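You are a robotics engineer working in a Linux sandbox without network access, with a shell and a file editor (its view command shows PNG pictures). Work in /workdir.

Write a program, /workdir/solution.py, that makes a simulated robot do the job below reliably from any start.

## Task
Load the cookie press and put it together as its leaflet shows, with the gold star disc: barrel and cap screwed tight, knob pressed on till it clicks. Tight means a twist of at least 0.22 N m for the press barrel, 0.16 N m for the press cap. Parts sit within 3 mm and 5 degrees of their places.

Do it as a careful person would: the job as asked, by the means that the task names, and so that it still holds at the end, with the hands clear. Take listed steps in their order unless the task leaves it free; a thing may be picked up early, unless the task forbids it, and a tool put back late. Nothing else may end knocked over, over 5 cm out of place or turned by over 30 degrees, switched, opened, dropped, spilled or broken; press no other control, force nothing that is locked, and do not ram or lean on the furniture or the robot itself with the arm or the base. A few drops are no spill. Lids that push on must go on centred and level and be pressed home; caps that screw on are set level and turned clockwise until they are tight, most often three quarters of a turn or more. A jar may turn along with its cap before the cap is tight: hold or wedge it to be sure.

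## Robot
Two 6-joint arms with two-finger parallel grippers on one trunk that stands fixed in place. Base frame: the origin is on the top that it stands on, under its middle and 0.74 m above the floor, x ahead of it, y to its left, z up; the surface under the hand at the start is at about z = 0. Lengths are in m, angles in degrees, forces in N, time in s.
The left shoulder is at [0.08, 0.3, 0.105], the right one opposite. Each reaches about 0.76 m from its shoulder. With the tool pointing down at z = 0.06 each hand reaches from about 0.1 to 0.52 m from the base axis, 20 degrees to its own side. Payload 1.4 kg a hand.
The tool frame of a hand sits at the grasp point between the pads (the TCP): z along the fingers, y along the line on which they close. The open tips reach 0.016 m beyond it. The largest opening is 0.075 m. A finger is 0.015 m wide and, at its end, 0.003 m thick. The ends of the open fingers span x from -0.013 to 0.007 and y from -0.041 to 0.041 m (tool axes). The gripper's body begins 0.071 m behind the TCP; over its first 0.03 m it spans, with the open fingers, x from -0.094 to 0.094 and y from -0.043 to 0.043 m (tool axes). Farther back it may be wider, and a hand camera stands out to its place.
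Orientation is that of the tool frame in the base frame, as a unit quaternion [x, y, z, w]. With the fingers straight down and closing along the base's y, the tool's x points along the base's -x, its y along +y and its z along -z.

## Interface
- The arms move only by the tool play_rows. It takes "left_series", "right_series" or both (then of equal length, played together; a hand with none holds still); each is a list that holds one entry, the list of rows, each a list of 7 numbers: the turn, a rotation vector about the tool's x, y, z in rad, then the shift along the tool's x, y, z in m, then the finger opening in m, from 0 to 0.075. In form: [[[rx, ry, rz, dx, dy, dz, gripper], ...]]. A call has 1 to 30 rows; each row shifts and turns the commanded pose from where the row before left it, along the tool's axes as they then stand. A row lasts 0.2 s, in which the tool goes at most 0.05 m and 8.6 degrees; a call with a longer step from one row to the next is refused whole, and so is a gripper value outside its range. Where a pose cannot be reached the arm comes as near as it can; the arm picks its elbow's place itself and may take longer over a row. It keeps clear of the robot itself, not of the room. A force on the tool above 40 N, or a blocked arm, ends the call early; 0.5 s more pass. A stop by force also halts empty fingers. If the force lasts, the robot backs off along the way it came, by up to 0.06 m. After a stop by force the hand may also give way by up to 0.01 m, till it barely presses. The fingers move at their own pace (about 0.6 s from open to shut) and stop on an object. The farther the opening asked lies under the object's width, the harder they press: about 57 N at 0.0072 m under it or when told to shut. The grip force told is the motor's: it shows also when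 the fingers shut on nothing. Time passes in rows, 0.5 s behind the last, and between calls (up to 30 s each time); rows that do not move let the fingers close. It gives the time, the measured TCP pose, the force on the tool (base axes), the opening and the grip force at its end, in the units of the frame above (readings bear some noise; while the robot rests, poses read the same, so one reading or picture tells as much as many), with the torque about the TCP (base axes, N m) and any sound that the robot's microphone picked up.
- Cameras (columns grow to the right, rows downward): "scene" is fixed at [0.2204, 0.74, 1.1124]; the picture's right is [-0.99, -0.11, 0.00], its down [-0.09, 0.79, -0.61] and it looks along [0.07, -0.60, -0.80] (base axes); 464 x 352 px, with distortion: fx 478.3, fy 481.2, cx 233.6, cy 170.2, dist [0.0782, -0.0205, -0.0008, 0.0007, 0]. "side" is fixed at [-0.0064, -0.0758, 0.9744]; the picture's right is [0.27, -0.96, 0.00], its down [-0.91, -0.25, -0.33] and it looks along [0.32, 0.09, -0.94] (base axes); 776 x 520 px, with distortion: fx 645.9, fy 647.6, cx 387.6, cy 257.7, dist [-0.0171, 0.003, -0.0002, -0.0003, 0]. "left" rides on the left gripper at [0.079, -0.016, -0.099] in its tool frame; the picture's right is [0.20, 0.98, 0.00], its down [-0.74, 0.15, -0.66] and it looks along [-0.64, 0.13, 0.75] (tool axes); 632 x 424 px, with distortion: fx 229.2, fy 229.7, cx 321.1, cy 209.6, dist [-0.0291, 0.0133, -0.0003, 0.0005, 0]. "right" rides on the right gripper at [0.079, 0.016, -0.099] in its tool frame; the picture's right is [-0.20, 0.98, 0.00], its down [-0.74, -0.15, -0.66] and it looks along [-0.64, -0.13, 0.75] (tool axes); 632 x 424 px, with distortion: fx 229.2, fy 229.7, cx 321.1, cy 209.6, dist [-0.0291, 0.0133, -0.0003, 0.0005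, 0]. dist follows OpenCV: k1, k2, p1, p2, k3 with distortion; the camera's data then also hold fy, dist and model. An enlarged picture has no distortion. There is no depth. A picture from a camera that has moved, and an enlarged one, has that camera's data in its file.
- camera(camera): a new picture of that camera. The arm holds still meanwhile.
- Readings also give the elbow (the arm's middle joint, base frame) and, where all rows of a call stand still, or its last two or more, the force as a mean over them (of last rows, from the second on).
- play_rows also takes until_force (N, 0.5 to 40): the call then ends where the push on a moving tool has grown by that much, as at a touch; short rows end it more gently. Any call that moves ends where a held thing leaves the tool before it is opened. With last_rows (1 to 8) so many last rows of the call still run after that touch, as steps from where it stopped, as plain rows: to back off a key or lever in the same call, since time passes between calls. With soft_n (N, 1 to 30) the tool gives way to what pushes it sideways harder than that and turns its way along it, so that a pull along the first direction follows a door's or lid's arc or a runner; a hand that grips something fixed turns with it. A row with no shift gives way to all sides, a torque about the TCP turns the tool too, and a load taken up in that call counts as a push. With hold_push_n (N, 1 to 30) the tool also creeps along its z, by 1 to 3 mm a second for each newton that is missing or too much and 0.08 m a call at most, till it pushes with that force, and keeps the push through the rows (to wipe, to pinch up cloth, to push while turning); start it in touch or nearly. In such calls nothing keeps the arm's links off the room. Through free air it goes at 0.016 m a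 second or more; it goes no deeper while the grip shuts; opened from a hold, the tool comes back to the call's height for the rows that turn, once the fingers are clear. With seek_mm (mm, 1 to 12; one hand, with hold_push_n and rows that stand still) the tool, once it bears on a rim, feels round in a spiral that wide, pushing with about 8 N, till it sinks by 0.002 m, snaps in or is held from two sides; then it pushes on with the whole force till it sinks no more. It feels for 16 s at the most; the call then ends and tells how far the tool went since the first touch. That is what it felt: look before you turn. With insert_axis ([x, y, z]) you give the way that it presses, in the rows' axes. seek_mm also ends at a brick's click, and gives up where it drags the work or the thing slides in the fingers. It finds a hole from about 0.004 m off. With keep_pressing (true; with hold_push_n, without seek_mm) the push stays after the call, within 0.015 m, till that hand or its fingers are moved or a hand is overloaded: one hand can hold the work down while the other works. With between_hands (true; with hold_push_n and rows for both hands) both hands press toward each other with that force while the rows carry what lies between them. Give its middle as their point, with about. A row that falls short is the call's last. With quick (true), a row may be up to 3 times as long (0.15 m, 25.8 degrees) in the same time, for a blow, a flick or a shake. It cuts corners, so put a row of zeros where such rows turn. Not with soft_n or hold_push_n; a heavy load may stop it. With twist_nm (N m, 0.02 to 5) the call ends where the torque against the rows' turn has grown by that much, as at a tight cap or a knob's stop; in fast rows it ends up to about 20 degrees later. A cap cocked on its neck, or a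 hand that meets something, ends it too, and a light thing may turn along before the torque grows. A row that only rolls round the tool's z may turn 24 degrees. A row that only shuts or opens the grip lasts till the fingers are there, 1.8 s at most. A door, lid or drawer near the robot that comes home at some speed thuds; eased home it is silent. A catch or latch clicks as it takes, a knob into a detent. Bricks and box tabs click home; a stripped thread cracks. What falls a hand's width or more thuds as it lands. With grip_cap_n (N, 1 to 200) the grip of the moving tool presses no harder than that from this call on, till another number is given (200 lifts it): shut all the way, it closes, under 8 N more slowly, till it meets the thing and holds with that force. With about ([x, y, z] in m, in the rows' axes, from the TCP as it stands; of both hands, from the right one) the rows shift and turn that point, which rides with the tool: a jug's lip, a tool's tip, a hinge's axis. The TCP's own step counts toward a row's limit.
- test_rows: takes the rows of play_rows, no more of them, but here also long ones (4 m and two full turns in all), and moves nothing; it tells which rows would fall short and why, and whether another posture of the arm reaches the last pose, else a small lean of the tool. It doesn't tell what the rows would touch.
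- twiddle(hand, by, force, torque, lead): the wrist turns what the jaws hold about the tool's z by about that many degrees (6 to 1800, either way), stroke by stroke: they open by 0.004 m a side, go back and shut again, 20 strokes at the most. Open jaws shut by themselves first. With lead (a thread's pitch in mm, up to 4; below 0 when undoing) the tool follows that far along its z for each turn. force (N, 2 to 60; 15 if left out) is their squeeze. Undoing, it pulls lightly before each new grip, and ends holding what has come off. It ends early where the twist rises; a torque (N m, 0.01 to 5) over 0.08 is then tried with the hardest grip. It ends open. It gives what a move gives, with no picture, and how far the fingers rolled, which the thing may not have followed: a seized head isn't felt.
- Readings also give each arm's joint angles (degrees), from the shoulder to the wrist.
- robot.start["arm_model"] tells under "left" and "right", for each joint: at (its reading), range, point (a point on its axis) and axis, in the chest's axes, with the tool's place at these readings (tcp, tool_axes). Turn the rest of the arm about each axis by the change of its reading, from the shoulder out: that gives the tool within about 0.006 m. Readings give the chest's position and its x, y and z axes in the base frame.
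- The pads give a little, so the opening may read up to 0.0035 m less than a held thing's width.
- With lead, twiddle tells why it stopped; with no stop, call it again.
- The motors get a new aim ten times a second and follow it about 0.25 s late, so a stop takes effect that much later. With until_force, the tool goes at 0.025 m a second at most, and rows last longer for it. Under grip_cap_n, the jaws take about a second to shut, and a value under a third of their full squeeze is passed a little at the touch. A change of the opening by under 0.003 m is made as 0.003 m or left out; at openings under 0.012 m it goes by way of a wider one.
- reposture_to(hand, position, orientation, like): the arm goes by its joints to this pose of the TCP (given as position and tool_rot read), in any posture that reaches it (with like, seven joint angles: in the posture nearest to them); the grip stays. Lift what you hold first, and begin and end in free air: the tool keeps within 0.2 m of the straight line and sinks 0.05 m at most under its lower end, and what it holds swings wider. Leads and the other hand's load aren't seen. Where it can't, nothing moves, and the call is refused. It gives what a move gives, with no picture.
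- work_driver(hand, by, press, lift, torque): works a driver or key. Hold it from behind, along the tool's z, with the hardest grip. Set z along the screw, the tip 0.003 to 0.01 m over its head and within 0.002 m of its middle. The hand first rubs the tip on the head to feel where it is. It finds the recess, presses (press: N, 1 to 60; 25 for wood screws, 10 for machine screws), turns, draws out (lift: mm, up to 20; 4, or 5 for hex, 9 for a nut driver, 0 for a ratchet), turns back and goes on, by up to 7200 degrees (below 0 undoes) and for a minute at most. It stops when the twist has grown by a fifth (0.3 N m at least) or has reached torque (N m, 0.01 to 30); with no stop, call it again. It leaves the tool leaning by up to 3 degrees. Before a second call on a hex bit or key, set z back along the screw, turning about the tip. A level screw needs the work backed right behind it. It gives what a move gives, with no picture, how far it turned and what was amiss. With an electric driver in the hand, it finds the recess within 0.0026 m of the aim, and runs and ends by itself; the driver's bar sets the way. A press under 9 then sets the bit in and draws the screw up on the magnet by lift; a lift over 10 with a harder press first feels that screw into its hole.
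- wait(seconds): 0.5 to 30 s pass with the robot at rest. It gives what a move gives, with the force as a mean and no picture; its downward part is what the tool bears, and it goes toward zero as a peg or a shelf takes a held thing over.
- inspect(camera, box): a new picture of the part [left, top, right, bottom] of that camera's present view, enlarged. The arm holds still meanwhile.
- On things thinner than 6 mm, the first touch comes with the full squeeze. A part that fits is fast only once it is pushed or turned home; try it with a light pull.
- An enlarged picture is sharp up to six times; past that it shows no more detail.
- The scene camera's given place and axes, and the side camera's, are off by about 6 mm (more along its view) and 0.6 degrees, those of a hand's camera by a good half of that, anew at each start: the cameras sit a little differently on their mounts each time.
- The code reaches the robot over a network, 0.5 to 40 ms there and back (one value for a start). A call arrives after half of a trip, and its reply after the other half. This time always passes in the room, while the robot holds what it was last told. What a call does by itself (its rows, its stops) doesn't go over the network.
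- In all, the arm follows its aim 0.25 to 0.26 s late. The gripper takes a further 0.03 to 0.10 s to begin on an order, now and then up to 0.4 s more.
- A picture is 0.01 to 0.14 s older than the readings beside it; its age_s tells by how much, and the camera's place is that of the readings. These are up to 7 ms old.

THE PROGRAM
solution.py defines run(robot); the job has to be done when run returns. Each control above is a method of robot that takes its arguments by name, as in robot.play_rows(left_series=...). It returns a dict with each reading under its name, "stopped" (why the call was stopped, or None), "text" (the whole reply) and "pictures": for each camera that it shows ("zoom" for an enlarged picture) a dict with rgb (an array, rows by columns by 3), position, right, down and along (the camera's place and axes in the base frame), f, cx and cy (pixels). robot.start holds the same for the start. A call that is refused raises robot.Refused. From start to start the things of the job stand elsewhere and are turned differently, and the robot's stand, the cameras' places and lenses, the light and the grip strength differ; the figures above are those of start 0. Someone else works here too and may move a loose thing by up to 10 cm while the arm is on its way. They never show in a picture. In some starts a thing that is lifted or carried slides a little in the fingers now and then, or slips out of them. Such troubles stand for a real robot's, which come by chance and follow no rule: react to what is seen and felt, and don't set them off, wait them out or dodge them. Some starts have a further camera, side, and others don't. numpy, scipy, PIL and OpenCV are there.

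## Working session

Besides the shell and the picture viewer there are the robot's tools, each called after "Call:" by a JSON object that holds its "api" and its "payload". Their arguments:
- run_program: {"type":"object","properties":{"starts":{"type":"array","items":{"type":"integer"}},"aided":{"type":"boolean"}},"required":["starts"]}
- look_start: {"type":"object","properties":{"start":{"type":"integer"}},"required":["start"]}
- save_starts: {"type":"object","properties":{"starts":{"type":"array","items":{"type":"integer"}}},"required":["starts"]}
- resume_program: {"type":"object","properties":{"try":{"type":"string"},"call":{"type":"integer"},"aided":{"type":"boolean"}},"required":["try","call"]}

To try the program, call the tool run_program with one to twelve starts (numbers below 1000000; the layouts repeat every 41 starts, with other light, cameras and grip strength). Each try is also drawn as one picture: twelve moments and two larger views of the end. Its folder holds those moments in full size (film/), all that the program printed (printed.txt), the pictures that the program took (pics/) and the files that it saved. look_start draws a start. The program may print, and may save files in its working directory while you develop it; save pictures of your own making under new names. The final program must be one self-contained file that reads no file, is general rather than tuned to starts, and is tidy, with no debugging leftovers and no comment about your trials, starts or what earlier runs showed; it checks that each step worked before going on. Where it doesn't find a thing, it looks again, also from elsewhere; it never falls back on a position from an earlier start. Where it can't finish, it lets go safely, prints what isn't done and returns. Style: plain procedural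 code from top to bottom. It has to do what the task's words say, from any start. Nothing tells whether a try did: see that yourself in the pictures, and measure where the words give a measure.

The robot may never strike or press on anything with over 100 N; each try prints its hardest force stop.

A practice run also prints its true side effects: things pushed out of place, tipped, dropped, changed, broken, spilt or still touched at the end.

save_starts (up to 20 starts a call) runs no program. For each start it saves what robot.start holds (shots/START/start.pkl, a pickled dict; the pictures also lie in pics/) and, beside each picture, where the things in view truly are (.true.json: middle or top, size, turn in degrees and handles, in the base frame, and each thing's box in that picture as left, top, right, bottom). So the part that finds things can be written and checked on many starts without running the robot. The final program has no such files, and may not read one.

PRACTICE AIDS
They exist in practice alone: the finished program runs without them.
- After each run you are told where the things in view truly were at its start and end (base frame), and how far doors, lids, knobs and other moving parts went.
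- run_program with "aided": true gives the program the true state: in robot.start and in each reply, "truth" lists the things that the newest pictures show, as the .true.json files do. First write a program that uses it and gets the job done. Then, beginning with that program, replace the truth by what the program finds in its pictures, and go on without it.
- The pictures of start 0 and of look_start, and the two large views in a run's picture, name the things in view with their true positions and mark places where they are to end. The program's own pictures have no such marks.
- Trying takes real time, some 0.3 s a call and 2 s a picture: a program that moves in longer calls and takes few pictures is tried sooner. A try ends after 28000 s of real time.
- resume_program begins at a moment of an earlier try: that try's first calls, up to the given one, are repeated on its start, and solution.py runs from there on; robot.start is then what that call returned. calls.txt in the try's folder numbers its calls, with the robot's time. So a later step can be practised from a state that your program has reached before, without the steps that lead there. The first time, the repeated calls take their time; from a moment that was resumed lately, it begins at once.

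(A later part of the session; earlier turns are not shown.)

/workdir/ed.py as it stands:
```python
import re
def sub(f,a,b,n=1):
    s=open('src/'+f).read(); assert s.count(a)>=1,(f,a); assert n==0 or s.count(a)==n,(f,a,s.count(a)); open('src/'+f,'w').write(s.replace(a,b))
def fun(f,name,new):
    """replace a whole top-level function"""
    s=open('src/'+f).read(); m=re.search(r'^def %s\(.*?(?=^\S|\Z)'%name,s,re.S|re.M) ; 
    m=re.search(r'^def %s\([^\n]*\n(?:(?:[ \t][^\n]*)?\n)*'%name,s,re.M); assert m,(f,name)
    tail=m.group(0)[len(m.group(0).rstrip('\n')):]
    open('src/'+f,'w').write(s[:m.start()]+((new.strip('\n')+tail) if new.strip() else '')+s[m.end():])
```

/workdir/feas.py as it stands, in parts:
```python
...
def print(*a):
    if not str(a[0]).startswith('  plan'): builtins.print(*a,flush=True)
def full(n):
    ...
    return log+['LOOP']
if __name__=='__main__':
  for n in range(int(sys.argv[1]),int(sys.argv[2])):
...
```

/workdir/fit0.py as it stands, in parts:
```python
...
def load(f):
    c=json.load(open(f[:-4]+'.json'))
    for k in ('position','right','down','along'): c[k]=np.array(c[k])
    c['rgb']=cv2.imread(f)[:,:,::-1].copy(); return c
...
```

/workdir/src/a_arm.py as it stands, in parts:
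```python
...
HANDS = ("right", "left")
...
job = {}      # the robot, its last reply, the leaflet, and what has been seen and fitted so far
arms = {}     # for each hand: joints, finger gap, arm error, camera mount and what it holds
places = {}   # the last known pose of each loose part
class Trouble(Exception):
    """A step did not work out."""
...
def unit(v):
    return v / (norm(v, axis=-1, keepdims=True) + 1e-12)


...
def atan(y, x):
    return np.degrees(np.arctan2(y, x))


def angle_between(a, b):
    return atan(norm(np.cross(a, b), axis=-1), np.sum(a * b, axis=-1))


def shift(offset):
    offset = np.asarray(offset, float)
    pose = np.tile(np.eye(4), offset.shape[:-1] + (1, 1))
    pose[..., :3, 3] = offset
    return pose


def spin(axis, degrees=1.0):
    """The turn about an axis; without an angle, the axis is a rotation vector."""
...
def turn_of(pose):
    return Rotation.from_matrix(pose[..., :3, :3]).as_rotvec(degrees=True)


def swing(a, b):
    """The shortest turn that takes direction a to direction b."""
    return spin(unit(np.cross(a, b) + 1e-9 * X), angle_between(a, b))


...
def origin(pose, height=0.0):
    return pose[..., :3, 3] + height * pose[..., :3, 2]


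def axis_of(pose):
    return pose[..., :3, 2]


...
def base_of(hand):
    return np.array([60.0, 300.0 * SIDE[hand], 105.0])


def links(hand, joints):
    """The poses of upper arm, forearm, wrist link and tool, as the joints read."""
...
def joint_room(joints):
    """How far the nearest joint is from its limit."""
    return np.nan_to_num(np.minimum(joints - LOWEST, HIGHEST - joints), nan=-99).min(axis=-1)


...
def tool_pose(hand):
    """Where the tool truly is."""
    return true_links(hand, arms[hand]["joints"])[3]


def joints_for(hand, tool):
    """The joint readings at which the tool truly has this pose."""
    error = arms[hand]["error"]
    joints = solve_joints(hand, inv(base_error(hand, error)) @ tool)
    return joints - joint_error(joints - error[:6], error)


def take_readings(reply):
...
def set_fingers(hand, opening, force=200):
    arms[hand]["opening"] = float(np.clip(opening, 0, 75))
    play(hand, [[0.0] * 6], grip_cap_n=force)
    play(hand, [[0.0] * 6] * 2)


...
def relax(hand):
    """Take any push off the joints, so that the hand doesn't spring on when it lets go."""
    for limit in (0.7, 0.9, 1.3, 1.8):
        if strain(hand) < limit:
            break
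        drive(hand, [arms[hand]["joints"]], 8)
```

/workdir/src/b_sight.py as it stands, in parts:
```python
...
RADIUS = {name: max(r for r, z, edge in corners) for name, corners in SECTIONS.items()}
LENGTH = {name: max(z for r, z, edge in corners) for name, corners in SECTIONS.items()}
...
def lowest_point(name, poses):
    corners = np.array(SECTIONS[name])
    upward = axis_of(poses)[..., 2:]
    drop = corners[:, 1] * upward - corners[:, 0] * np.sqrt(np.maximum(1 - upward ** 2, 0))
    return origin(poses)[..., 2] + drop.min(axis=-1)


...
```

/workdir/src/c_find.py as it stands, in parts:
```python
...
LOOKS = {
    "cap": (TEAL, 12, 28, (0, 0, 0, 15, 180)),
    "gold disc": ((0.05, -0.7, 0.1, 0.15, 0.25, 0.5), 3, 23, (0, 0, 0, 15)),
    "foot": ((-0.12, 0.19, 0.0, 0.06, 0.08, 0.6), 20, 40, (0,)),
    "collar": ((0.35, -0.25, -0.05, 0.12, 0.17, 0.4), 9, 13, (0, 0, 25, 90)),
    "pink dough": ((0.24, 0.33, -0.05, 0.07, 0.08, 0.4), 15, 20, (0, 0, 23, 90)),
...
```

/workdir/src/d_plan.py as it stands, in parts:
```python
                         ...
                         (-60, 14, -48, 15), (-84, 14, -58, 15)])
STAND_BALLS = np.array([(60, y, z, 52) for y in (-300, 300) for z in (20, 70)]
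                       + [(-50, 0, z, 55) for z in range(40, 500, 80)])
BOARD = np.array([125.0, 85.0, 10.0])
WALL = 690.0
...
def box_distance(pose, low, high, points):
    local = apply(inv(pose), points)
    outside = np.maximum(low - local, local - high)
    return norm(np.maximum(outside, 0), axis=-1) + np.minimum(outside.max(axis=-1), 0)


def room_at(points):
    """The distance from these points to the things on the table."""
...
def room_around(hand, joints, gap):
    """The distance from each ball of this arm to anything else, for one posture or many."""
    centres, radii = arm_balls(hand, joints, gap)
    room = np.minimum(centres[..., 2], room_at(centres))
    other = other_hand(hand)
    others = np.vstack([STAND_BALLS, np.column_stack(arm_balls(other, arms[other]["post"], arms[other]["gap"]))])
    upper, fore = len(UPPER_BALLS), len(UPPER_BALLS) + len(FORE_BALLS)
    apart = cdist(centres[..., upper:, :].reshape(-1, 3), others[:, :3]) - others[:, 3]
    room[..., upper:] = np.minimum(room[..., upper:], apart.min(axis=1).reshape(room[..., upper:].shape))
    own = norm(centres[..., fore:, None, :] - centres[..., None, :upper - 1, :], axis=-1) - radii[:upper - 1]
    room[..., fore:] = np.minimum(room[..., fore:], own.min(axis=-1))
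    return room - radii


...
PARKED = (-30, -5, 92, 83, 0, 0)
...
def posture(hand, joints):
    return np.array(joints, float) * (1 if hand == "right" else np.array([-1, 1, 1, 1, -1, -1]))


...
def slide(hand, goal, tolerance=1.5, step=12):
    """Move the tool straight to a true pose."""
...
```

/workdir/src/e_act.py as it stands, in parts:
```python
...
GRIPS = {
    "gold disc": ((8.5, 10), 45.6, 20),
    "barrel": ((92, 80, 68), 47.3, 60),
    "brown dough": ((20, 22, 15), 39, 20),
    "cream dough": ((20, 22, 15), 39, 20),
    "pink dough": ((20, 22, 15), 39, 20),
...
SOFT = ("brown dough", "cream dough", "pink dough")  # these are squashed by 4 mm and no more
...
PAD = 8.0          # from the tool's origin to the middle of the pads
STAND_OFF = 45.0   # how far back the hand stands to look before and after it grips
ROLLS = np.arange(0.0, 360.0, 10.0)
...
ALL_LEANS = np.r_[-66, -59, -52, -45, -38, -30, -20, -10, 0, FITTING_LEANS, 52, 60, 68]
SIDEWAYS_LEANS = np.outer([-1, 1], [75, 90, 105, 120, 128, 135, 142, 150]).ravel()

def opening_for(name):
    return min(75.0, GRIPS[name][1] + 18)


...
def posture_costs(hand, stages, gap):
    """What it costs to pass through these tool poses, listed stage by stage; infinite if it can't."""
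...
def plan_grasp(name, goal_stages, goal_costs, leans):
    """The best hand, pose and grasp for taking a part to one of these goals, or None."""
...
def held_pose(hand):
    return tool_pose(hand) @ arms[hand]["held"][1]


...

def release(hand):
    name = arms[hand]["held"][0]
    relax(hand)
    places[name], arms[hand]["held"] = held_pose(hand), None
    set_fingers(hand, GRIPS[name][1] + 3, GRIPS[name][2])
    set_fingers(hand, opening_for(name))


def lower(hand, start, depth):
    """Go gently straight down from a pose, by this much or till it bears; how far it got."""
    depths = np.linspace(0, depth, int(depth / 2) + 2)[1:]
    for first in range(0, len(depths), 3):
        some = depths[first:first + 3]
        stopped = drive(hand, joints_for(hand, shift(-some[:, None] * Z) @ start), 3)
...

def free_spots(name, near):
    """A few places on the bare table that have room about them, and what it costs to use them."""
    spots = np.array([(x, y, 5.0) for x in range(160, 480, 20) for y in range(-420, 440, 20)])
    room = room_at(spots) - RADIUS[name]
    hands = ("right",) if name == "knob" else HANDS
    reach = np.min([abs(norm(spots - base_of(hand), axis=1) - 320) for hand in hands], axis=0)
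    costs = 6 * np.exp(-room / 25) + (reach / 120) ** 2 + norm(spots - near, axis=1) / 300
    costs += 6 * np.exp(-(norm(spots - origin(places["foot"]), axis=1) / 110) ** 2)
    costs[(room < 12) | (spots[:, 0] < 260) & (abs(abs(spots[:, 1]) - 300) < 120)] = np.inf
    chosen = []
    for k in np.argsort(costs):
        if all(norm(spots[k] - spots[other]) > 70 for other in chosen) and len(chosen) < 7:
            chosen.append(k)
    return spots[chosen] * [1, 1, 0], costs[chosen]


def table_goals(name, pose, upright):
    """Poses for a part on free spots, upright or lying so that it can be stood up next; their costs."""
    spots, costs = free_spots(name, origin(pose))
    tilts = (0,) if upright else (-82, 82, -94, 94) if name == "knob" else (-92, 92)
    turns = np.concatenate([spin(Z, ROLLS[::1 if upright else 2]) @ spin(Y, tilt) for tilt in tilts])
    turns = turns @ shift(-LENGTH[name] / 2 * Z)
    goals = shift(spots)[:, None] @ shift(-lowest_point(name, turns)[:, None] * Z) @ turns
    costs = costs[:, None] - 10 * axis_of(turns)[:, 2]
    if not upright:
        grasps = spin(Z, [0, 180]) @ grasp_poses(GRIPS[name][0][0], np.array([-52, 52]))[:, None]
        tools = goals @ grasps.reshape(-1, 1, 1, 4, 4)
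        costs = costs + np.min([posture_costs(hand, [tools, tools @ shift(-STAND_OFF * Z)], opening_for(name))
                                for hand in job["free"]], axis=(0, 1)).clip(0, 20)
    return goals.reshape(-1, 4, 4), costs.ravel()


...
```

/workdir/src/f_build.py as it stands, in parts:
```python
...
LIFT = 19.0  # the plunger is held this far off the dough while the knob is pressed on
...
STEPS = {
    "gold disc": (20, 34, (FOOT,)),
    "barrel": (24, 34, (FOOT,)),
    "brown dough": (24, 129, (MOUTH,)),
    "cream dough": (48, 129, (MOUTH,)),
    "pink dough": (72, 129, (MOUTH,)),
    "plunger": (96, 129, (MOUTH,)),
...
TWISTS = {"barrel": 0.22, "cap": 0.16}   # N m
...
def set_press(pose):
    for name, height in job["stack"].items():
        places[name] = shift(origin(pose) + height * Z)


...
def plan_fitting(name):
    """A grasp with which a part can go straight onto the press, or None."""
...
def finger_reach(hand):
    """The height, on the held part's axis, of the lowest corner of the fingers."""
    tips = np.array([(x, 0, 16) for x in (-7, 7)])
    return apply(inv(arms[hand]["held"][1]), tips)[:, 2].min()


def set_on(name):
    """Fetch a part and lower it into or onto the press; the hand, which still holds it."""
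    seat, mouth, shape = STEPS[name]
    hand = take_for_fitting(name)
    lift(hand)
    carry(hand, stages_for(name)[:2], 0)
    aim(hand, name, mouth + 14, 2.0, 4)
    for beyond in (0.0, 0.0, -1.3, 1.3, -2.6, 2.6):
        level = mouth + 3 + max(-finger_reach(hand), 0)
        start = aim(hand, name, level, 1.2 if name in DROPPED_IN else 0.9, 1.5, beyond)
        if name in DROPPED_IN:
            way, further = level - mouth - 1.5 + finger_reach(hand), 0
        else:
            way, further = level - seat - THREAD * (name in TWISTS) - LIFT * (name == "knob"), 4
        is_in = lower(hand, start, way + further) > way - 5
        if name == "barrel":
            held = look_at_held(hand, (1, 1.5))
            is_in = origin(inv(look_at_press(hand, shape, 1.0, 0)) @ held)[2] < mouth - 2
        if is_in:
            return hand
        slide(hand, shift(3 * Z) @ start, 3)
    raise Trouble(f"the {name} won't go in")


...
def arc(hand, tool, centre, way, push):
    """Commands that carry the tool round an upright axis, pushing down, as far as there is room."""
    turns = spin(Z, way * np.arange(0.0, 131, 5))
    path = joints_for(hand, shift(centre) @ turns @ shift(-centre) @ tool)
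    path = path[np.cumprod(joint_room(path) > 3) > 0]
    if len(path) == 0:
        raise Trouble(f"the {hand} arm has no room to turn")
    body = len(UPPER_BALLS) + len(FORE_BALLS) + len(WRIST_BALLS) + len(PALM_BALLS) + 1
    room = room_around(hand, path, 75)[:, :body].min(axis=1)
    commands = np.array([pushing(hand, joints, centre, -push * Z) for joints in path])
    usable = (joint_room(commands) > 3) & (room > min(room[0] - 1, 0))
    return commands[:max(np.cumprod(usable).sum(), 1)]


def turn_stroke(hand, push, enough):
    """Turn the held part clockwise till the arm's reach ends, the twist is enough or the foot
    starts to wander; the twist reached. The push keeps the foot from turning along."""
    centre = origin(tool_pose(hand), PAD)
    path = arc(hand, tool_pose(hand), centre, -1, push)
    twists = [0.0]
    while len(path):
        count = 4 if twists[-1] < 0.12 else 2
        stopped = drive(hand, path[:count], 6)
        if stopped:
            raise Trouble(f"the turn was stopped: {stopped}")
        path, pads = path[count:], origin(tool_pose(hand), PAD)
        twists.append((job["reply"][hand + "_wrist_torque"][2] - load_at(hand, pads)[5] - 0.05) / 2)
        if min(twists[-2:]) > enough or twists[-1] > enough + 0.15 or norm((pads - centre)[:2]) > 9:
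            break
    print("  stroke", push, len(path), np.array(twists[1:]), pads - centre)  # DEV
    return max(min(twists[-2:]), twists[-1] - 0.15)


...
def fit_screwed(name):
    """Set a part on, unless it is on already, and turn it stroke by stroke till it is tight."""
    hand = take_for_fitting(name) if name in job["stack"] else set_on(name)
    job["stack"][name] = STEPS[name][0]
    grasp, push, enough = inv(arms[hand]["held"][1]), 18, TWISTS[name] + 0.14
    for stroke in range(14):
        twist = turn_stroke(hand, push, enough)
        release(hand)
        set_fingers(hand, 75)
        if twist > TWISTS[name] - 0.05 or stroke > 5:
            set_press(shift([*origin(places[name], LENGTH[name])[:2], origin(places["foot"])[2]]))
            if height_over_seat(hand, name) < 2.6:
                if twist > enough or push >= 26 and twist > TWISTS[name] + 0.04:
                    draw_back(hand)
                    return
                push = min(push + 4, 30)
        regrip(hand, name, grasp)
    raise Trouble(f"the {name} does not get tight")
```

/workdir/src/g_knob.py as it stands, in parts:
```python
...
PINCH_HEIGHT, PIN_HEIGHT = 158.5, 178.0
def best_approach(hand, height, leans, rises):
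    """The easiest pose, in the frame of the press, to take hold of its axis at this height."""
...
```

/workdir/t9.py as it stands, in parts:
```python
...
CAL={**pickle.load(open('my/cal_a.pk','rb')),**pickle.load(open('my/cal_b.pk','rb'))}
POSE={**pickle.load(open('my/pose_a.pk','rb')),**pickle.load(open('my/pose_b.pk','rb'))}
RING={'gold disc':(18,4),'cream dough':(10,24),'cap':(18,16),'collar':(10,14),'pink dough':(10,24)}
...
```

```bash
cd /workdir && cat > e9.py <<'E'
from ed import *
fun('a_arm.py','play','''
def play(hand, postures, **options):
    """One row to each posture. After a stop, or short of a row, the robot goes on from where it is."""
    poses = links(hand, [arms[hand]["command"], *postures])[3]
    moves = inv(poses[:-1]) @ poses[1:]
    rows = np.c_[np.radians(turn_of(moves)), origin(moves) / 1000, [arms[hand]["opening"] / 1000] * len(moves)]
    reply = take_readings(job["robot"].play_rows(**{hand + "_series": [rows.round(9).tolist()]}, **options))
    stopped = reply["stopped"] or "out of reach" in reply["text"] and "out of reach"
    arms[hand]["command"] = arms[hand]["joints"] if stopped else postures[-1]
    return stopped
''')
fun('a_arm.py','drive','''
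def drive(hand, path, step):
    """Lead the command through these postures, evenly in joint space; what stopped it, if anything."""
    postures = []
    for start, end in zip([arms[hand]["command"], *path], path):
        count = 1
        while True:
            line = np.linspace(start, end, count + 1)
            poses = links(hand, line)[3]
            moves = inv(poses[:-1]) @ poses[1:]
            excess = max(norm(origin(moves), axis=1).max() / step, norm(turn_of(moves), axis=1).max() / 8)
            if excess <= 1:
                break
            count = max(count + 1, int(count * excess))
        postures += list(line[1:])
    for first in range(0, len(postures), 30):
        some = postures[first:first + 30]
        stopped = play(hand, some)
        if stopped and "left the tool" in stopped:  # squashed dough sets this off too; a look will tell
            return drive(hand, postures[first + norm(some - arms[hand]["joints"], axis=1).argmin():], step)
        if stopped:
            return stopped
    return None
''')
sub('a_arm.py','''    play(hand, [[0.0] * 6], grip_cap_n=force)
    play(hand, [[0.0] * 6] * 2)''','''    play(hand, [arms[hand]["command"]], grip_cap_n=force)
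    play(hand, [arms[hand]["command"]] * 2)''')
sub('d_plan.py','''STAND_BALLS = np.array([(60, y, z, 52) for y in (-300, 300) for z in (20, 70)]
                       + [(-50, 0, z, 55) for z in range(40, 500, 80)])
''','''STAND_BALLS = np.array([(60, y, z, 62) for y in (-300, 300) for z in (60, 110)]
                       + [(-10, 0, z, 52) for z in (30, 75)] + [(-50, 0, z, 55) for z in range(120, 500, 80)])
BASE_PLATE = np.array([(24, 200, -50), (94, 400, 53)])  # two corners of the space over the left one
''')
sub('d_plan.py','''    own = norm(''','''    aside = centres[..., upper:, :] * [1, 0, 1] + abs(centres[..., upper:, :]) * Y
    room[..., upper:] = np.minimum(room[..., upper:], box_distance(np.eye(4), *BASE_PLATE, aside) - 9)
    own = norm(''')
fun('e_act.py','free_spots','''
def free_spots(name, near):
    """For each hand, a few places on the bare table with room about them; what it costs to use them."""
    spots = np.array([(x, y, 5.0) for x in range(160, 480, 20) for y in range(-420, 440, 20)])
    room = room_at(spots) - RADIUS[name]
    costs = 6 * np.exp(-room / 25) + norm(spots - near, axis=1) / 300
    costs += 6 * np.exp(-(norm(spots - origin(places["foot"]), axis=1) / 110) ** 2)
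    costs[(room < 12) | (spots[:, 0] < 260) & (abs(abs(spots[:, 1]) - 300) < 120)] = np.inf
    reach = {hand: ((norm(spots - base_of(hand), axis=1) - 320) / 120) ** 2 for hand in HANDS}
    chosen = {}
    for count, hand in enumerate(job["free"], 1):
        own = costs + (np.maximum(reach[hand], reach["right"]) if name == "knob" else reach[hand])
        for k in np.argsort(own):
            if len(chosen) < 5 * count and all(norm(spots[k] - spots[other]) > 60 for other in chosen):
                chosen[k] = own[k]
    return spots[list(chosen)] * [1, 1, 0], np.array(list(chosen.values()))
''')
sub('e_act.py','''    tilts = (0,) if upright else (-82, 82, -94, 94) if name == "knob" else (-92, 92)
    turns = np.concatenate([spin(Z, ROLLS[::1 if upright else 2]) @ spin(Y, tilt) for tilt in tilts])''','''    tilts = (0,) if upright else (-82, 82, -101, 101) if name == "knob" else (-92, 92)
    turns = np.concatenate([spin(Z, ROLLS[::1 if upright else 2]) @ spin(Y, tilt) for tilt in tilts])''')
sub('e_act.py','[75, 90, 105, 120, 128, 135, 142, 150]','[75, 90, 105, 120, 128, 134, 139, 144, 150]')
fun('e_act.py','release','''
def release(hand):
    name = arms[hand]["held"][0]
    heights, width, force = GRIPS[name]
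    relax(hand)
    places[name], arms[hand]["held"] = held_pose(hand), None
    set_fingers(hand, width + 3, force)
    set_fingers(hand, opening_for(name))
    if name in SOFT and arms[hand]["gap"] < width + 4:  # the tips have caught inside the barrel
        set_fingers(hand, width - 4, force)
        slide(hand, shift(6 * Z) @ tool_pose(hand), 2)
        set_fingers(hand, opening_for(name))
''')
sub('f_build.py','level - mouth - 1.5 + finger_reach(hand), 0','level - mouth - (3.5 if name in SOFT else 1.5) + finger_reach(hand), 0')
sub('f_build.py','''    path = path[np.cumprod(joint_room(path) > 3) > 0]
''','''    least = np.clip(joint_room(path[0]) - 0.5, -1, 3)
    path = path[np.cumprod(joint_room(path) > least) > 0]
''')
sub('f_build.py','usable = (joint_room(commands) > 3)','usable = (joint_room(commands) > least)')
sub('f_build.py','''        if stopped:
            raise Trouble(f"the turn was stopped: {stopped}")
''','''        if stopped == "out of reach":
            break
        if stopped:
            raise Trouble(f"the turn was stopped: {stopped}")
''')
sub('f_build.py','''    print("  stroke", push, len(path), np.array(twists[1:]), pads - centre)  # DEV''','''    print("  stroke", push, len(path), np.array(twists[1:]), origin(tool_pose(hand), PAD) - centre)  # DEV''')
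sub('f_build.py','if twist > TWISTS[name] - 0.05 or stroke > 5:','if twist > TWISTS[name] + 0.04 or stroke > 5:')
E
python3 e9.py; grep -n "play(" src/*.py; cat > feas2.py <<'E'
from feas import *
import off
POSE={**pickle.load(open('my/pose_a.pk','rb')),**pickle.load(open('my/pose_b.pk','rb'))}
TILTS={'barrel':(92,92,85,98),'knob':(0,0,180,94,62),'plunger':(0,0,20),'brown dough':(0,25),'cream dough':(0,25),'pink dough':(0,25),'cap':(0,),'collar':(0,),'gold disc':(0,)}
def setup(n,name):
    full(n); order=list(STEPS)
    for k in LOOKS:
        if (n,k) in POSE and k!='foot': places[k]=POSE[n,k][0]
    for k in order[:order.index(name)]: job['stack'][k]=STEPS[k][0]
    set_press(places['foot'])
def knob():
    log=[]
    for _ in range(4):
        try: pinch=best_approach('left',PINCH_HEIGHT,(82,90),(0,))
        except Trouble: return log+['NOPINCH']
        arms['left']['post'],job['free']=joints_for('left',places['foot']@pinch),('right',)
        ok=plan_fitting('knob') is not None
        if ok:
            try: best_approach("right", PIN_HEIGHT, (24, 31, 38, 45, 52), (0, LIFT))
            except Trouble: return log+['NOPIN']
        arms['left']['post'],job['free']=posture('left',PARKED),HANDS
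        if ok: return log+['fit']
        l=move('knob'); log.append(l)
        if l=='NONE': return log
    return log+['LOOP']
def move(name):
    for upright, leans in ((True, ALL_LEANS), (False, SIDEWAYS_LEANS)):
        goals,costs=table_goals(name,places[name],upright); st=[shift(2*Z)@goals,shift(STAND_OFF*Z)@goals]
        plan=plan_grasp(name,st,costs,leans)
        if plan: break
    else: return 'NONE'
    hand,pose,grasp=plan; keep=places.pop(name)
    goals, costs = map(np.concatenate, zip(*(table_goals(name, pose, u) for u in (True, False))))
    tools=[shift(h*Z)@goals@grasp for h in (STAND_OFF,2)]
    c=costs+posture_costs(hand,[*tools,tools[1]@shift(-STAND_OFF*Z)],opening_for(name))+6*tools[1][:,2,1]**2
    g=goals[c.argmin()]
    if name=='knob' and abs(axis_of(g)[2])<0.5:
        a=unit(axis_of(g)*[1,1,0]); g=shift(origin(g,20)*[1,1,0]+19*Z)@swing(Z,a)@shift(-20*Z)
    places[name]=g; return (hand[0],round(atan(grasp[0,2],-grasp[2,2])),origin(g).round().astype(int)[:2].tolist(),round(float(axis_of(g)[2]),1))
def chain(name):
    if name=='knob': return knob()
    log=[]
    for _ in range(4):
        if plan_fitting(name): return log+['fit']
        log.append(move(name))
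        if log[-1]=='NONE': return log
    return log+['LOOP']
def rest(name,xy,tilt,yaw):
    P=shift([*xy,0])@spin(Z,yaw)@spin(Y,tilt)@shift(-LENGTH[name]/2*Z); P=shift(-lowest_point(name,P)*Z)@P
    pts=origin(P[None].repeat(3,0))+np.array([[.15],[.5],[.85]])*LENGTH[name]*axis_of(P)
    if min(box_distance(b,-BOARD,BOARD,pts*[1,1,0]).min() for b in job['boards'])<8: P=shift(10*Z)@P; pts=pts+10*Z
    return P,pts
if __name__=='__main__':
    mode,names=sys.argv[1],sys.argv[2].split(','); rnd=np.random.default_rng(int(sys.argv[5]) if len(sys.argv)>5 else 0)
    for name in (list(STEPS) if names==['all'] else names):
        bad=0; moves=0; t=time.time()
        for n in range(int(sys.argv[3]),int(sys.argv[4])):
            setup(n,name)
            if name not in places: continue
            xy=origin(places[name],LENGTH[name]/2)[:2]; tilt=angle_between(axis_of(places[name]),Z)
            if mode!='true':
                places.pop(name); B=job['boards'][0 if 'dough' in name or 'disc' in name else -1]
                for _ in range(300):
                    p=origin(B)[:2]+rnd.uniform(-1,1,2)*((170,150) if 'dough' in name else (190,190)) if mode=='any' else xy
                    tilt=rnd.choice(TILTS[name]); P,pts=rest(name,p,tilt,rnd.uniform(0,360))
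                    bs=job['boards']; job['boards']=[]; ok=room_at(pts).min()>RADIUS[name]+15; job['boards']=bs
                    if ok and pts[:,0].min()>118 and pts[:,0].max()<origin(job['leaflet'])[0]+30: break
                places[name]=P; xy=origin(P,LENGTH[name]/2)[:2]
            l=chain(name); moves+=len(l)-1
            if l[-1]!='fit' or len(l)>3: bad+=1; print('  ',n,name,xy.round(),round(tilt),axis_of(P if mode!='true' else np.eye(4)).round(1),l)
        print(name,'bad',bad,'moves',moves,'%.0fs'%(time.time()-t))
E
(python3 feas2.py true all 0 31 > f1.txt 2>&1 &) ; timeout 550 python3 feas2.py same knob 0 31 > f2.txt 2>&1; cat f1.txt f2.txt
```

```text
src/a_arm.py:195:def play(hand, postures, **options):
src/a_arm.py:222:        stopped = play(hand, some)
src/a_arm.py:232:    play(hand, [arms[hand]["command"]], grip_cap_n=force)
src/a_arm.py:233:    play(hand, [arms[hand]["command"]] * 2)
  plan gold disc ('left', [-24.0, 8.0, 118.0, 40.0, -12.0, -39.0], 17, 9) 3.1
  plan gold disc ('left', [-36.0, 13.0, 112.0, 32.0, 0.0, -4.0], 24, 8) 2.9
  plan gold disc ('left', [-22.0, 7.0, 118.0, 38.0, -0.0, -2.0], 17, 9) 2.8
  plan gold disc ('left', [-22.0, 10.0, 115.0, 38.0, 1.0, 2.0], 17, 9) 2.8
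  plan gold disc ('left', [-22.0, 8.0, 117.0, 38.0, 5.0, 14.0], 17, 9) 2.7
  plan gold disc ('left', [-35.0, 4.0, 121.0, 38.0, 2.0, 3.0], 17, 9) 3.0
  plan gold disc ('left', [-30.0, 6.0, 121.0, 29.0, 0.0, -0.0], 24, 8) 2.8
  plan gold disc ('left', [-48.0, 4.0, 121.0, 37.0, 1.0, 3.0], 17, 9) 3.2
  plan gold disc ('left', [-35.0, 3.0, 122.0, 37.0, 2.0, 5.0], 17, 9) 3.0
  plan gold disc ('left', [-33.0, 7.0, 118.0, 39.0, -1.0, 1.0], 17, 9) 2.9
  plan gold disc ('left', [-36.0, 12.0, 113.0, 30.0, 3.0, 6.0], 24, 8) 2.8
  plan gold disc ('left', [-35.0, 3.0, 122.0, 37.0, 2.0, 5.0], 17, 9) 3.0
  plan gold disc ('right', [52.0, 35.0, 80.0, 41.0, -4.0, -7.0], 24, 8) 2.9
  plan gold disc ('left', [-24.0, 7.0, 119.0, 40.0, 10.0, 33.0], 17, 9) 3.1
  plan gold disc ('left', [-42.0, 9.0, 115.0, 38.0, 0.0, -2.0], 17, 9) 3.0
  plan gold disc ('left', [-22.0, 7.0, 118.0, 38.0, -0.0, -2.0], 17, 9) 2.8
  plan gold disc ('left', [-49.0, 2.0, 124.0, 36.0, 1.0, 4.0], 17, 9) 3.3
  plan gold disc ('left', [-37.0, 11.0, 114.0, 30.0, 2.0, 3.0], 24, 8) 2.8
  plan gold disc ('left', [-25.0, 5.0, 121.0, 38.0, 3.0, 8.0], 17, 9) 2.8
  plan gold disc ('left', [-45.0, 14.0, 111.0, 30.0, 4.0, 4.0], 24, 8) 3.1
  plan gold disc ('left', [-36.0, 13.0, 113.0, 30.0, 3.0, 6.0], 24, 8) 2.9
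  plan gold disc ('left', [-22.0, 7.0, 118.0, 38.0, 3.0, 8.0], 17, 9) 2.8
  plan gold disc ('left', [-35.0, 14.0, 111.0, 31.0, 2.0, 3.0], 24, 8) 2.8
  plan gold disc ('right', [55.0, 18.0, 105.0, 46.0, 1.0, 5.0], 10, 8) 3.4
  plan gold disc ('left', [-30.0, 12.0, 112.0, 38.0, 0.0, -0.0], 17, 9) 2.8
  plan gold disc ('right', [51.0, 34.0, 81.0, 38.0, -4.0, -5.0], 24, 8) 2.8
  plan gold disc ('left', [-23.0, 8.0, 117.0, 41.0, -9.0, -32.0], 17, 9) 2.9
  plan gold disc ('right', [61.0, 35.0, 80.0, 40.0, 0.0, 2.0], 24, 8) 3.0
  plan gold disc ('right', [48.0, 33.0, 82.0, 47.0, -1.0, -2.0], 17, 9) 2.8
  plan gold disc ('left', [-39.0, 11.0, 115.0, 30.0, 2.0, 2.0], 24, 8) 2.9
  plan gold disc ('left', [-26.0, -3.0, 128.0, 38.0, 2.0, 3.0], 17, 9) 3.0
gold disc bad 0 moves 0 6s
  plan barrel ('right', [18.0, -10.0, 145.0, -2.0, 12.0, 18.0], -45, 92) -1.6
  plan barrel ('right', [-14.0, -4.0, 116.0, 45.0, 3.0, 5.0], 24, 92) 2.7
  plan barrel ('right', [-29.0, -15.0, 143.0, 36.0, 31.0, 16.0], -66, 80) 4.9
  plan barrel ('right', [-22.0, -2.0, 113.0, 44.0, -0.0, -2.0], 24, 92) 2.7
  plan barrel None inf
  plan barrel ('right', [0.0, 35.0, 80.0, 52.0, -1.0, -6.0], 105, 92) 8.1
  plan barrel ('right', [14.0, 26.0, 102.0, 54.0, 24.0, -86.0], 68, 92) -2.6
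  plan barrel ('right', [-19.0, 1.0, 113.0, 35.0, 1.0, 0.0], 31, 92) 2.6
  plan barrel ('right', [7.0, 6.0, 125.0, 14.0, -19.0, -15.0], -52, 92) -1.6
  plan barrel ('right', [-14.0, -10.0, 123.0, 36.0, 3.0, 5.0], 31, 92) 2.9
  plan barrel ('right', [36.0, -21.0, 143.0, 41.0, 29.0, 20.0], -66, 80) 2.8
  plan barrel ('right', [-14.0, -10.0, 123.0, 36.0, 3.0, 5.0], 31, 92) 2.9
  plan barrel ('right', [16.0, 27.0, 100.0, 54.0, 27.0, -62.0], 60, 92) -3.2
  plan barrel ('right', [-22.0, -2.0, 113.0, 44.0, -0.0, -2.0], 24, 92) 2.6
  plan barrel ('right', [29.0, 5.0, 135.0, 48.0, -32.0, 77.0], 60, 92) -2.5
  plan barrel ('right', [70.0, -3.0, 114.0, 45.0, -5.0, -8.0], 24, 92) 3.1
  plan barrel ('right', [-37.0, 24.0, 110.0, 53.0, -32.0, 91.0], 60, 92) -2.4
  plan barrel ('right', [-16.0, 19.0, 89.0, 47.0, 2.0, 3.0], 24, 92) 2.7
  plan barrel None inf
  plan barrel ('right', [24.0, 21.0, 100.0, 54.0, 9.0, -41.0], 90, 92) 8.0
  plan barrel ('right', [-57.0, 11.0, 127.0, 46.0, -31.0, 82.0], 60, 92) -2.9
  plan barrel ('right', [-23.0, -6.0, 117.0, 45.0, -1.0, -3.0], 24, 92) 2.8
  plan barrel None inf
  plan barrel ('left', [-78.0, 44.0, 65.0, 50.0, 2.0, -63.0], -90, 92) 13.8
  plan barrel ('left', [14.0, -15.0, 151.0, -4.0, -5.0, -4.0], -45, 92) -0.5
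  plan barrel ('left', [22.0, -2.0, 113.0, 44.0, 0.0, 2.0], 24, 92) 2.7
  plan barrel None inf
  plan barrel ('right', [-13.0, 3.0, 134.0, 72.0, -14.0, -45.0], -105, 68) 19.4
  plan barrel ('right', [37.0, -5.0, 139.0, 42.0, -25.0, 97.0], 68, 92) -2.0
  plan barrel ('left', [0.0, -4.0, 117.0, 35.0, -0.0, -0.0], 31, 92) 2.8
  plan barrel ('right', [-32.0, 28.0, 100.0, 72.0, -17.0, 16.0], 68, 92) -2.3
  plan barrel ('right', [-19.0, 7.0, 105.0, 45.0, 1.0, 0.0], 24, 92) 2.6
  plan barrel None inf
  plan barrel ('right', [1.0, 23.0, 99.0, 31.0, -15.0, -48.0], 120, 68) 10.8
  plan barrel ('left', [-55.0, -3.0, 139.0, 11.0, 39.0, 30.0], -45, 92) -0.5
  plan barrel ('right', [69.0, -12.0, 121.0, 45.0, -1.0, -1.0], 24, 92) 3.1
  plan barrel None inf
  plan barrel ('right', [34.0, 29.0, 92.0, 30.0, 2.0, 12.0], 120, 92) 7.4
  plan barrel ('left', [-49.0, -10.0, 144.0, 17.0, 42.0, 36.0], -45, 92) -0.3
  plan barrel ('left', [-72.0, 1.0, 110.0, 44.0, 4.0, 7.0], 24, 92) 3.0
  plan barrel ('right', [-12.0, 24.0, 103.0, 20.0, 25.0, 34.0], -52, 92) 0.5
  plan barrel ('right', [-26.0, -7.0, 117.0, 53.0, 2.0, 3.0], 17, 92) 3.1
  plan barrel ('right', [-8.0, 37.0, 92.0, 55.0, -40.0, 85.0], 52, 92) -4.0
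  plan barrel ('right', [-9.0, 2.0, 112.0, 35.0, 0.0, 0.0], 31, 92) 2.6
  plan barrel None inf
  plan barrel None inf
   16 barrel [ 405. -204.] 92 [0. 0. 1.] ['NONE']
  plan barrel ('right', [-40.0, 33.0, 92.0, 66.0, -24.0, 42.0], 68, 92) -1.2
  plan barrel ('right', [-18.0, 11.0, 100.0, 45.0, 1.0, 1.0], 24, 92) 2.5
  plan barrel ('right', [50.0, 5.0, 127.0, 17.0, -28.0, -38.0], -52, 92) -0.6
  plan barrel ('left', [-70.0, -3.0, 114.0, 45.0, 5.0, 8.0], 24, 92) 3.0
  plan barrel ('right', [-13.0, 16.0, 120.0, 44.0, -35.0, 113.0], 52, 92) -1.2
  plan barrel ('left', [-12.0, -24.0, 130.0, 50.0, -5.0, -11.0], 24, 92) 3.6
  plan barrel ('left', [-42.0, 49.0, 64.0, 33.0, 37.0, 55.0], -45, 92) -0.4
  plan barrel ('right', [69.0, -12.0, 121.0, 45.0, -1.0, -1.0], 24, 92) 3.2
  plan barrel ('left', [-34.0, 37.0, 83.0, 62.0, 48.0, 92.0], -45, 80) 0.9
  plan barrel ('right', [72.0, -1.0, 114.0, 35.0, -5.0, -6.0], 31, 92) 3.1
  plan barrel ('right', [31.0, 8.0, 124.0, 62.0, 19.0, -53.0], 68, 92) -1.9
  plan barrel ('left', [4.0, -6.0, 118.0, 45.0, 2.0, 4.0], 24, 92) 2.9
  plan barrel ('right', [-30.0, 17.0, 115.0, 70.0, 13.0, -30.0], 68, 92) -2.1
  plan barrel ('left', [-11.0, -20.0, 133.0, 31.0, 12.0, 15.0], 38, 92) 3.6
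  plan barrel ('right', [34.0, 38.0, 82.0, 61.0, 26.0, -65.0], 68, 92) -2.5
  plan barrel ('right', [-22.0, -8.0, 121.0, 36.0, -1.0, -2.0], 31, 92) 2.8
  plan barrel ('right', [-30.0, 33.0, 90.0, 63.0, -25.0, 56.0], 68, 92) -2.4
  plan barrel ('left', [5.0, -13.0, 125.0, 37.0, 2.0, 4.0], 31, 92) 3.1
  plan barrel ('right', [-10.0, 43.0, 75.0, 72.0, -30.0, 29.0], 68, 92) -1.4
  plan barrel ('right', [-9.0, 8.0, 104.0, 45.0, 0.0, 0.0], 24, 92) 2.5
  plan barrel ('right', [76.0, 29.0, 98.0, 69.0, 25.0, -13.0], 68, 92) -1.3
  plan barrel ('right', [-19.0, 7.0, 105.0, 45.0, 1.0, 0.0], 24, 92) 2.5
  plan barrel ('right', [-61.0, -10.0, 143.0, 24.0, -43.0, -46.0], -45, 92) 0.4
  plan barrel ('right', [65.0, -20.0, 127.0, 48.0, -3.0, -5.0], 24, 92) 3.2
  plan barrel ('left', [-61.0, 28.0, 99.0, 27.0, 42.0, 53.0], -45, 92) -0.8
  plan barrel ('left', [-73.0, 3.0, 110.0, 35.0, 4.0, 5.0], 31, 92) 3.1
  plan barrel ('right', [54.0, 2.0, 124.0, 64.0, -27.0, -108.0], -66, 92) 3.6
  plan barrel ('right', [-17.0, 1.0, 110.0, 44.0, 1.0, 3.0], 24, 92) 2.6
barrel bad 1 moves 36 18s
  plan brown dough ('left', [-2.0, 31.0, 86.0, 45.0, 6.0, 4.0], 45, 20) 2.5
  plan brown dough ('left', [-36.0, 27.0, 96.0, 29.0, 16.0, 26.0], 31, 20) 2.3
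  plan brown dough ('left', [1.0, -14.0, 139.0, 44.0, -22.0, -63.0], 24, 20) 3.1
  plan brown dough ('left', [-2.0, 14.0, 113.0, 23.0, 7.0, 12.0], 31, 20) 2.2
  plan brown dough ('left', [7.0, -25.0, 147.0, 45.0, -20.0, -55.0], 24, 20) 3.3
  plan brown dough ('left', [-38.0, 22.0, 104.0, 23.0, 6.0, 8.0], 31, 20) 2.3
  plan brown dough ('left', [-57.0, 14.0, 114.0, 20.0, 6.0, 9.0], 31, 20) 2.5
  plan brown dough ('right', [76.0, 38.0, 75.0, 43.0, -22.0, -38.0], 31, 20) 3.3
  plan brown dough ('left', [-17.0, 5.0, 121.0, 30.0, 1.0, 2.0], 24, 20) 2.5
  plan brown dough ('right', [76.0, 26.0, 98.0, 24.0, 1.0, 3.0], 31, 20) 2.9
  plan brown dough ('left', [-14.0, 20.0, 105.0, 24.0, 3.0, 4.0], 31, 20) 2.2
  plan brown dough ('left', [-3.0, 14.0, 115.0, 20.0, 4.0, 6.0], 31, 20) 2.3
  plan brown dough ('left', [-12.0, 25.0, 102.0, 16.0, 14.0, 18.0], 38, 20) 2.3
  plan brown dough ('left', [-37.0, 1.0, 128.0, 25.0, 5.0, 25.0], 45, 20) 3.0
  plan brown dough ('left', [-45.0, 16.0, 112.0, 20.0, 6.0, 8.0], 31, 20) 2.5
  plan brown dough ('right', [66.0, 23.0, 102.0, 23.0, -5.0, -6.0], 31, 20) 2.5
  plan brown dough ('left', [-23.0, -1.0, 128.0, 29.0, 5.0, 9.0], 24, 20) 2.7
  plan brown dough ('left', [-5.0, -9.0, 137.0, 38.0, 29.0, 63.0], 31, 20) 3.0
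  plan brown dough ('right', [69.0, 22.0, 102.0, 24.0, -3.0, -3.0], 31, 20) 2.5
  plan brown dough ('right', [68.0, 35.0, 79.0, 41.0, 1.0, 3.0], 24, 20) 2.8
  plan brown dough ('right', [76.0, 30.0, 89.0, 36.0, -2.0, -1.0], 24, 20) 2.6
  plan brown dough ('left', [0.0, -20.0, 142.0, 36.0, -12.0, -27.0], 24, 20) 2.9
  plan brown dough ('left', [-11.0, 14.0, 114.0, 21.0, 1.0, 1.0], 31, 20) 2.3
  plan brown dough ('right', [87.0, 19.0, 103.0, 42.0, -2.0, -67.0], 31, 20) 3.7
  plan brown dough ('left', [-58.0, 31.0, 90.0, 28.0, 6.0, 9.0], 31, 20) 2.4
  plan brown dough ('left', [-21.0, -24.0, 144.0, 51.0, -12.0, -89.0], 31, 20) 3.7
  plan brown dough ('left', [-30.0, 4.0, 126.0, 27.0, 23.0, 41.0], 31, 20) 2.6
  plan brown dough ('right', [75.0, 50.0, 60.0, 32.0, 8.0, 11.0], 38, 20) 3.2
  plan brown dough ('right', [62.0, 43.0, 73.0, 25.0, 4.0, 6.0], 38, 20) 2.8
  plan brown dough ('right', [71.0, 27.0, 94.0, 27.0, -3.0, -3.0], 31, 20) 2.6
  plan brown dough ('left', [-0.0, 20.0, 105.0, 31.0, -2.0, -2.0], 24, 20) 2.1
brown dough bad 0 moves 0 5s
  plan cream dough ('left', [-11.0, 4.0, 122.0, 29.0, -0.0, -0.0], 24, 20) 2.4
  plan cream dough ('right', [62.0, 39.0, 75.0, 34.0, 1.0, 3.0], 31, 20) 2.6
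  plan cream dough ('left', [-6.0, -8.0, 134.0, 30.0, 1.0, 2.0], 24, 20) 2.6
  plan cream dough ('left', [-9.0, -2.0, 128.0, 30.0, 1.0, 2.0], 24, 20) 2.5
  plan cream dough ('left', [-12.0, -7.0, 132.0, 30.0, 2.0, 3.0], 24, 20) 2.6
  plan cream dough ('right', [63.0, 41.0, 74.0, 26.0, -6.0, -5.0], 38, 20) 2.8
  plan cream dough ('right', [62.0, 44.0, 70.0, 27.0, 0.0, 2.0], 38, 20) 2.6
  plan cream dough ('right', [67.0, 31.0, 88.0, 30.0, -2.0, -1.0], 31, 20) 2.8
  plan cream dough ('left', [-20.0, -12.0, 137.0, 31.0, 0.0, -0.0], 24, 20) 2.8
  plan cream dough ('left', [-19.0, -8.0, 134.0, 30.0, 2.0, 9.0], 24, 20) 2.7
  plan cream dough ('left', [-24.0, 2.0, 126.0, 20.0, 1.0, 1.0], 31, 20) 2.5
  plan cream dough ('left', [-20.0, -12.0, 137.0, 31.0, 0.0, -0.0], 24, 20) 2.9
  plan cream dough ('right', [57.0, 40.0, 73.0, 35.0, -2.0, -1.0], 31, 20) 2.5
  plan cream dough ('left', [-12.0, -2.0, 128.0, 30.0, 1.0, 2.0], 24, 20) 2.5
  plan cream dough ('right', [62.0, 38.0, 76.0, 34.0, 0.0, 2.0], 31, 20) 2.9
  plan cream dough ('left', [-13.0, -13.0, 138.0, 32.0, -3.0, -7.0], 24, 20) 2.7
  plan cream dough ('right', [67.0, 33.0, 85.0, 31.0, 1.0, 4.0], 31, 20) 2.8
  plan cream dough ('left', [-23.0, -2.0, 131.0, 22.0, 9.0, 15.0], 31, 20) 2.6
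  plan cream dough ('left', [-10.0, -6.0, 132.0, 30.0, 1.0, 3.0], 24, 20) 2.6
  plan cream dough ('right', [58.0, 36.0, 78.0, 42.0, -1.0, -2.0], 24, 20) 2.7
  plan cream dough ('left', [-24.0, -1.0, 129.0, 21.0, 5.0, 8.0], 31, 20) 2.6
  plan cream dough ('left', [-7.0, -3.0, 129.0, 30.0, 1.0, 2.0], 24, 20) 2.5
  plan cream dough ('left', [-23.0, 4.0, 125.0, 21.0, -3.0, -6.0], 31, 20) 2.4
  plan cream dough ('right', [68.0, 17.0, 107.0, 32.0, -1.0, 1.0], 24, 20) 2.9
  plan cream dough ('left', [-14.0, -6.0, 134.0, 22.0, 8.0, 13.0], 31, 20) 2.6
  plan cream dough ('right', [55.0, 40.0, 76.0, 27.0, -10.0, -13.0], 38, 20) 2.5
  plan cream dough ('left', [-10.0, 4.0, 122.0, 30.0, 1.0, 2.0], 24, 20) 2.4
  plan cream dough ('right', [61.0, 45.0, 68.0, 28.0, -4.0, -4.0], 38, 20) 2.7
  plan cream dough ('right', [58.0, 28.0, 92.0, 28.0, 0.0, 2.0], 31, 20) 2.3
  plan cream dough ('right', [58.0, 41.0, 72.0, 35.0, -1.0, 0.0], 31, 20) 2.6
  plan cream dough ('left', [-11.0, -15.0, 138.0, 33.0, -6.0, -12.0], 24, 20) 2.8
cream dough bad 0 moves 0 6s
  plan pink dough ('right', [32.0, 27.0, 97.0, 24.0, 2.0, 5.0], 31, 20) 2.2
  plan pink dough ('left', [-5.0, -4.0, 133.0, 39.0, 29.0, 65.0], 31, 20) 3.0
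  plan pink dough ('left', [-24.0, 25.0, 100.0, 25.0, 11.0, 17.0], 31, 20) 2.3
  plan pink dough ('right', [72.0, 25.0, 99.0, 25.0, -4.0, -4.0], 31, 20) 2.5
  plan pink dough ('right', [57.0, 16.0, 112.0, 22.0, -10.0, -16.0], 31, 20) 2.5
  plan pink dough ('left', [-5.0, 9.0, 121.0, 19.0, -4.0, -6.0], 31, 20) 2.3
  plan pink dough ('left', [-11.0, -19.0, 144.0, 40.0, -28.0, -62.0], 31, 20) 3.2
  plan pink dough ('left', [-27.0, 2.0, 124.0, 30.0, 1.0, 0.0], 24, 20) 2.6
  plan pink dough ('left', [1.0, 5.0, 124.0, 29.0, 8.0, 18.0], 24, 20) 2.5
  plan pink dough ('left', [0.0, -6.0, 135.0, 27.0, 2.0, 5.0], 24, 20) 2.6
  plan pink dough ('right', [65.0, 47.0, 66.0, 29.0, 3.0, 5.0], 38, 20) 3.0
  plan pink dough ('right', [75.0, 35.0, 85.0, 31.0, -29.0, -41.0], 38, 20) 3.4
  plan pink dough ('right', [40.0, 30.0, 92.0, 27.0, 8.0, 15.0], 31, 20) 2.4
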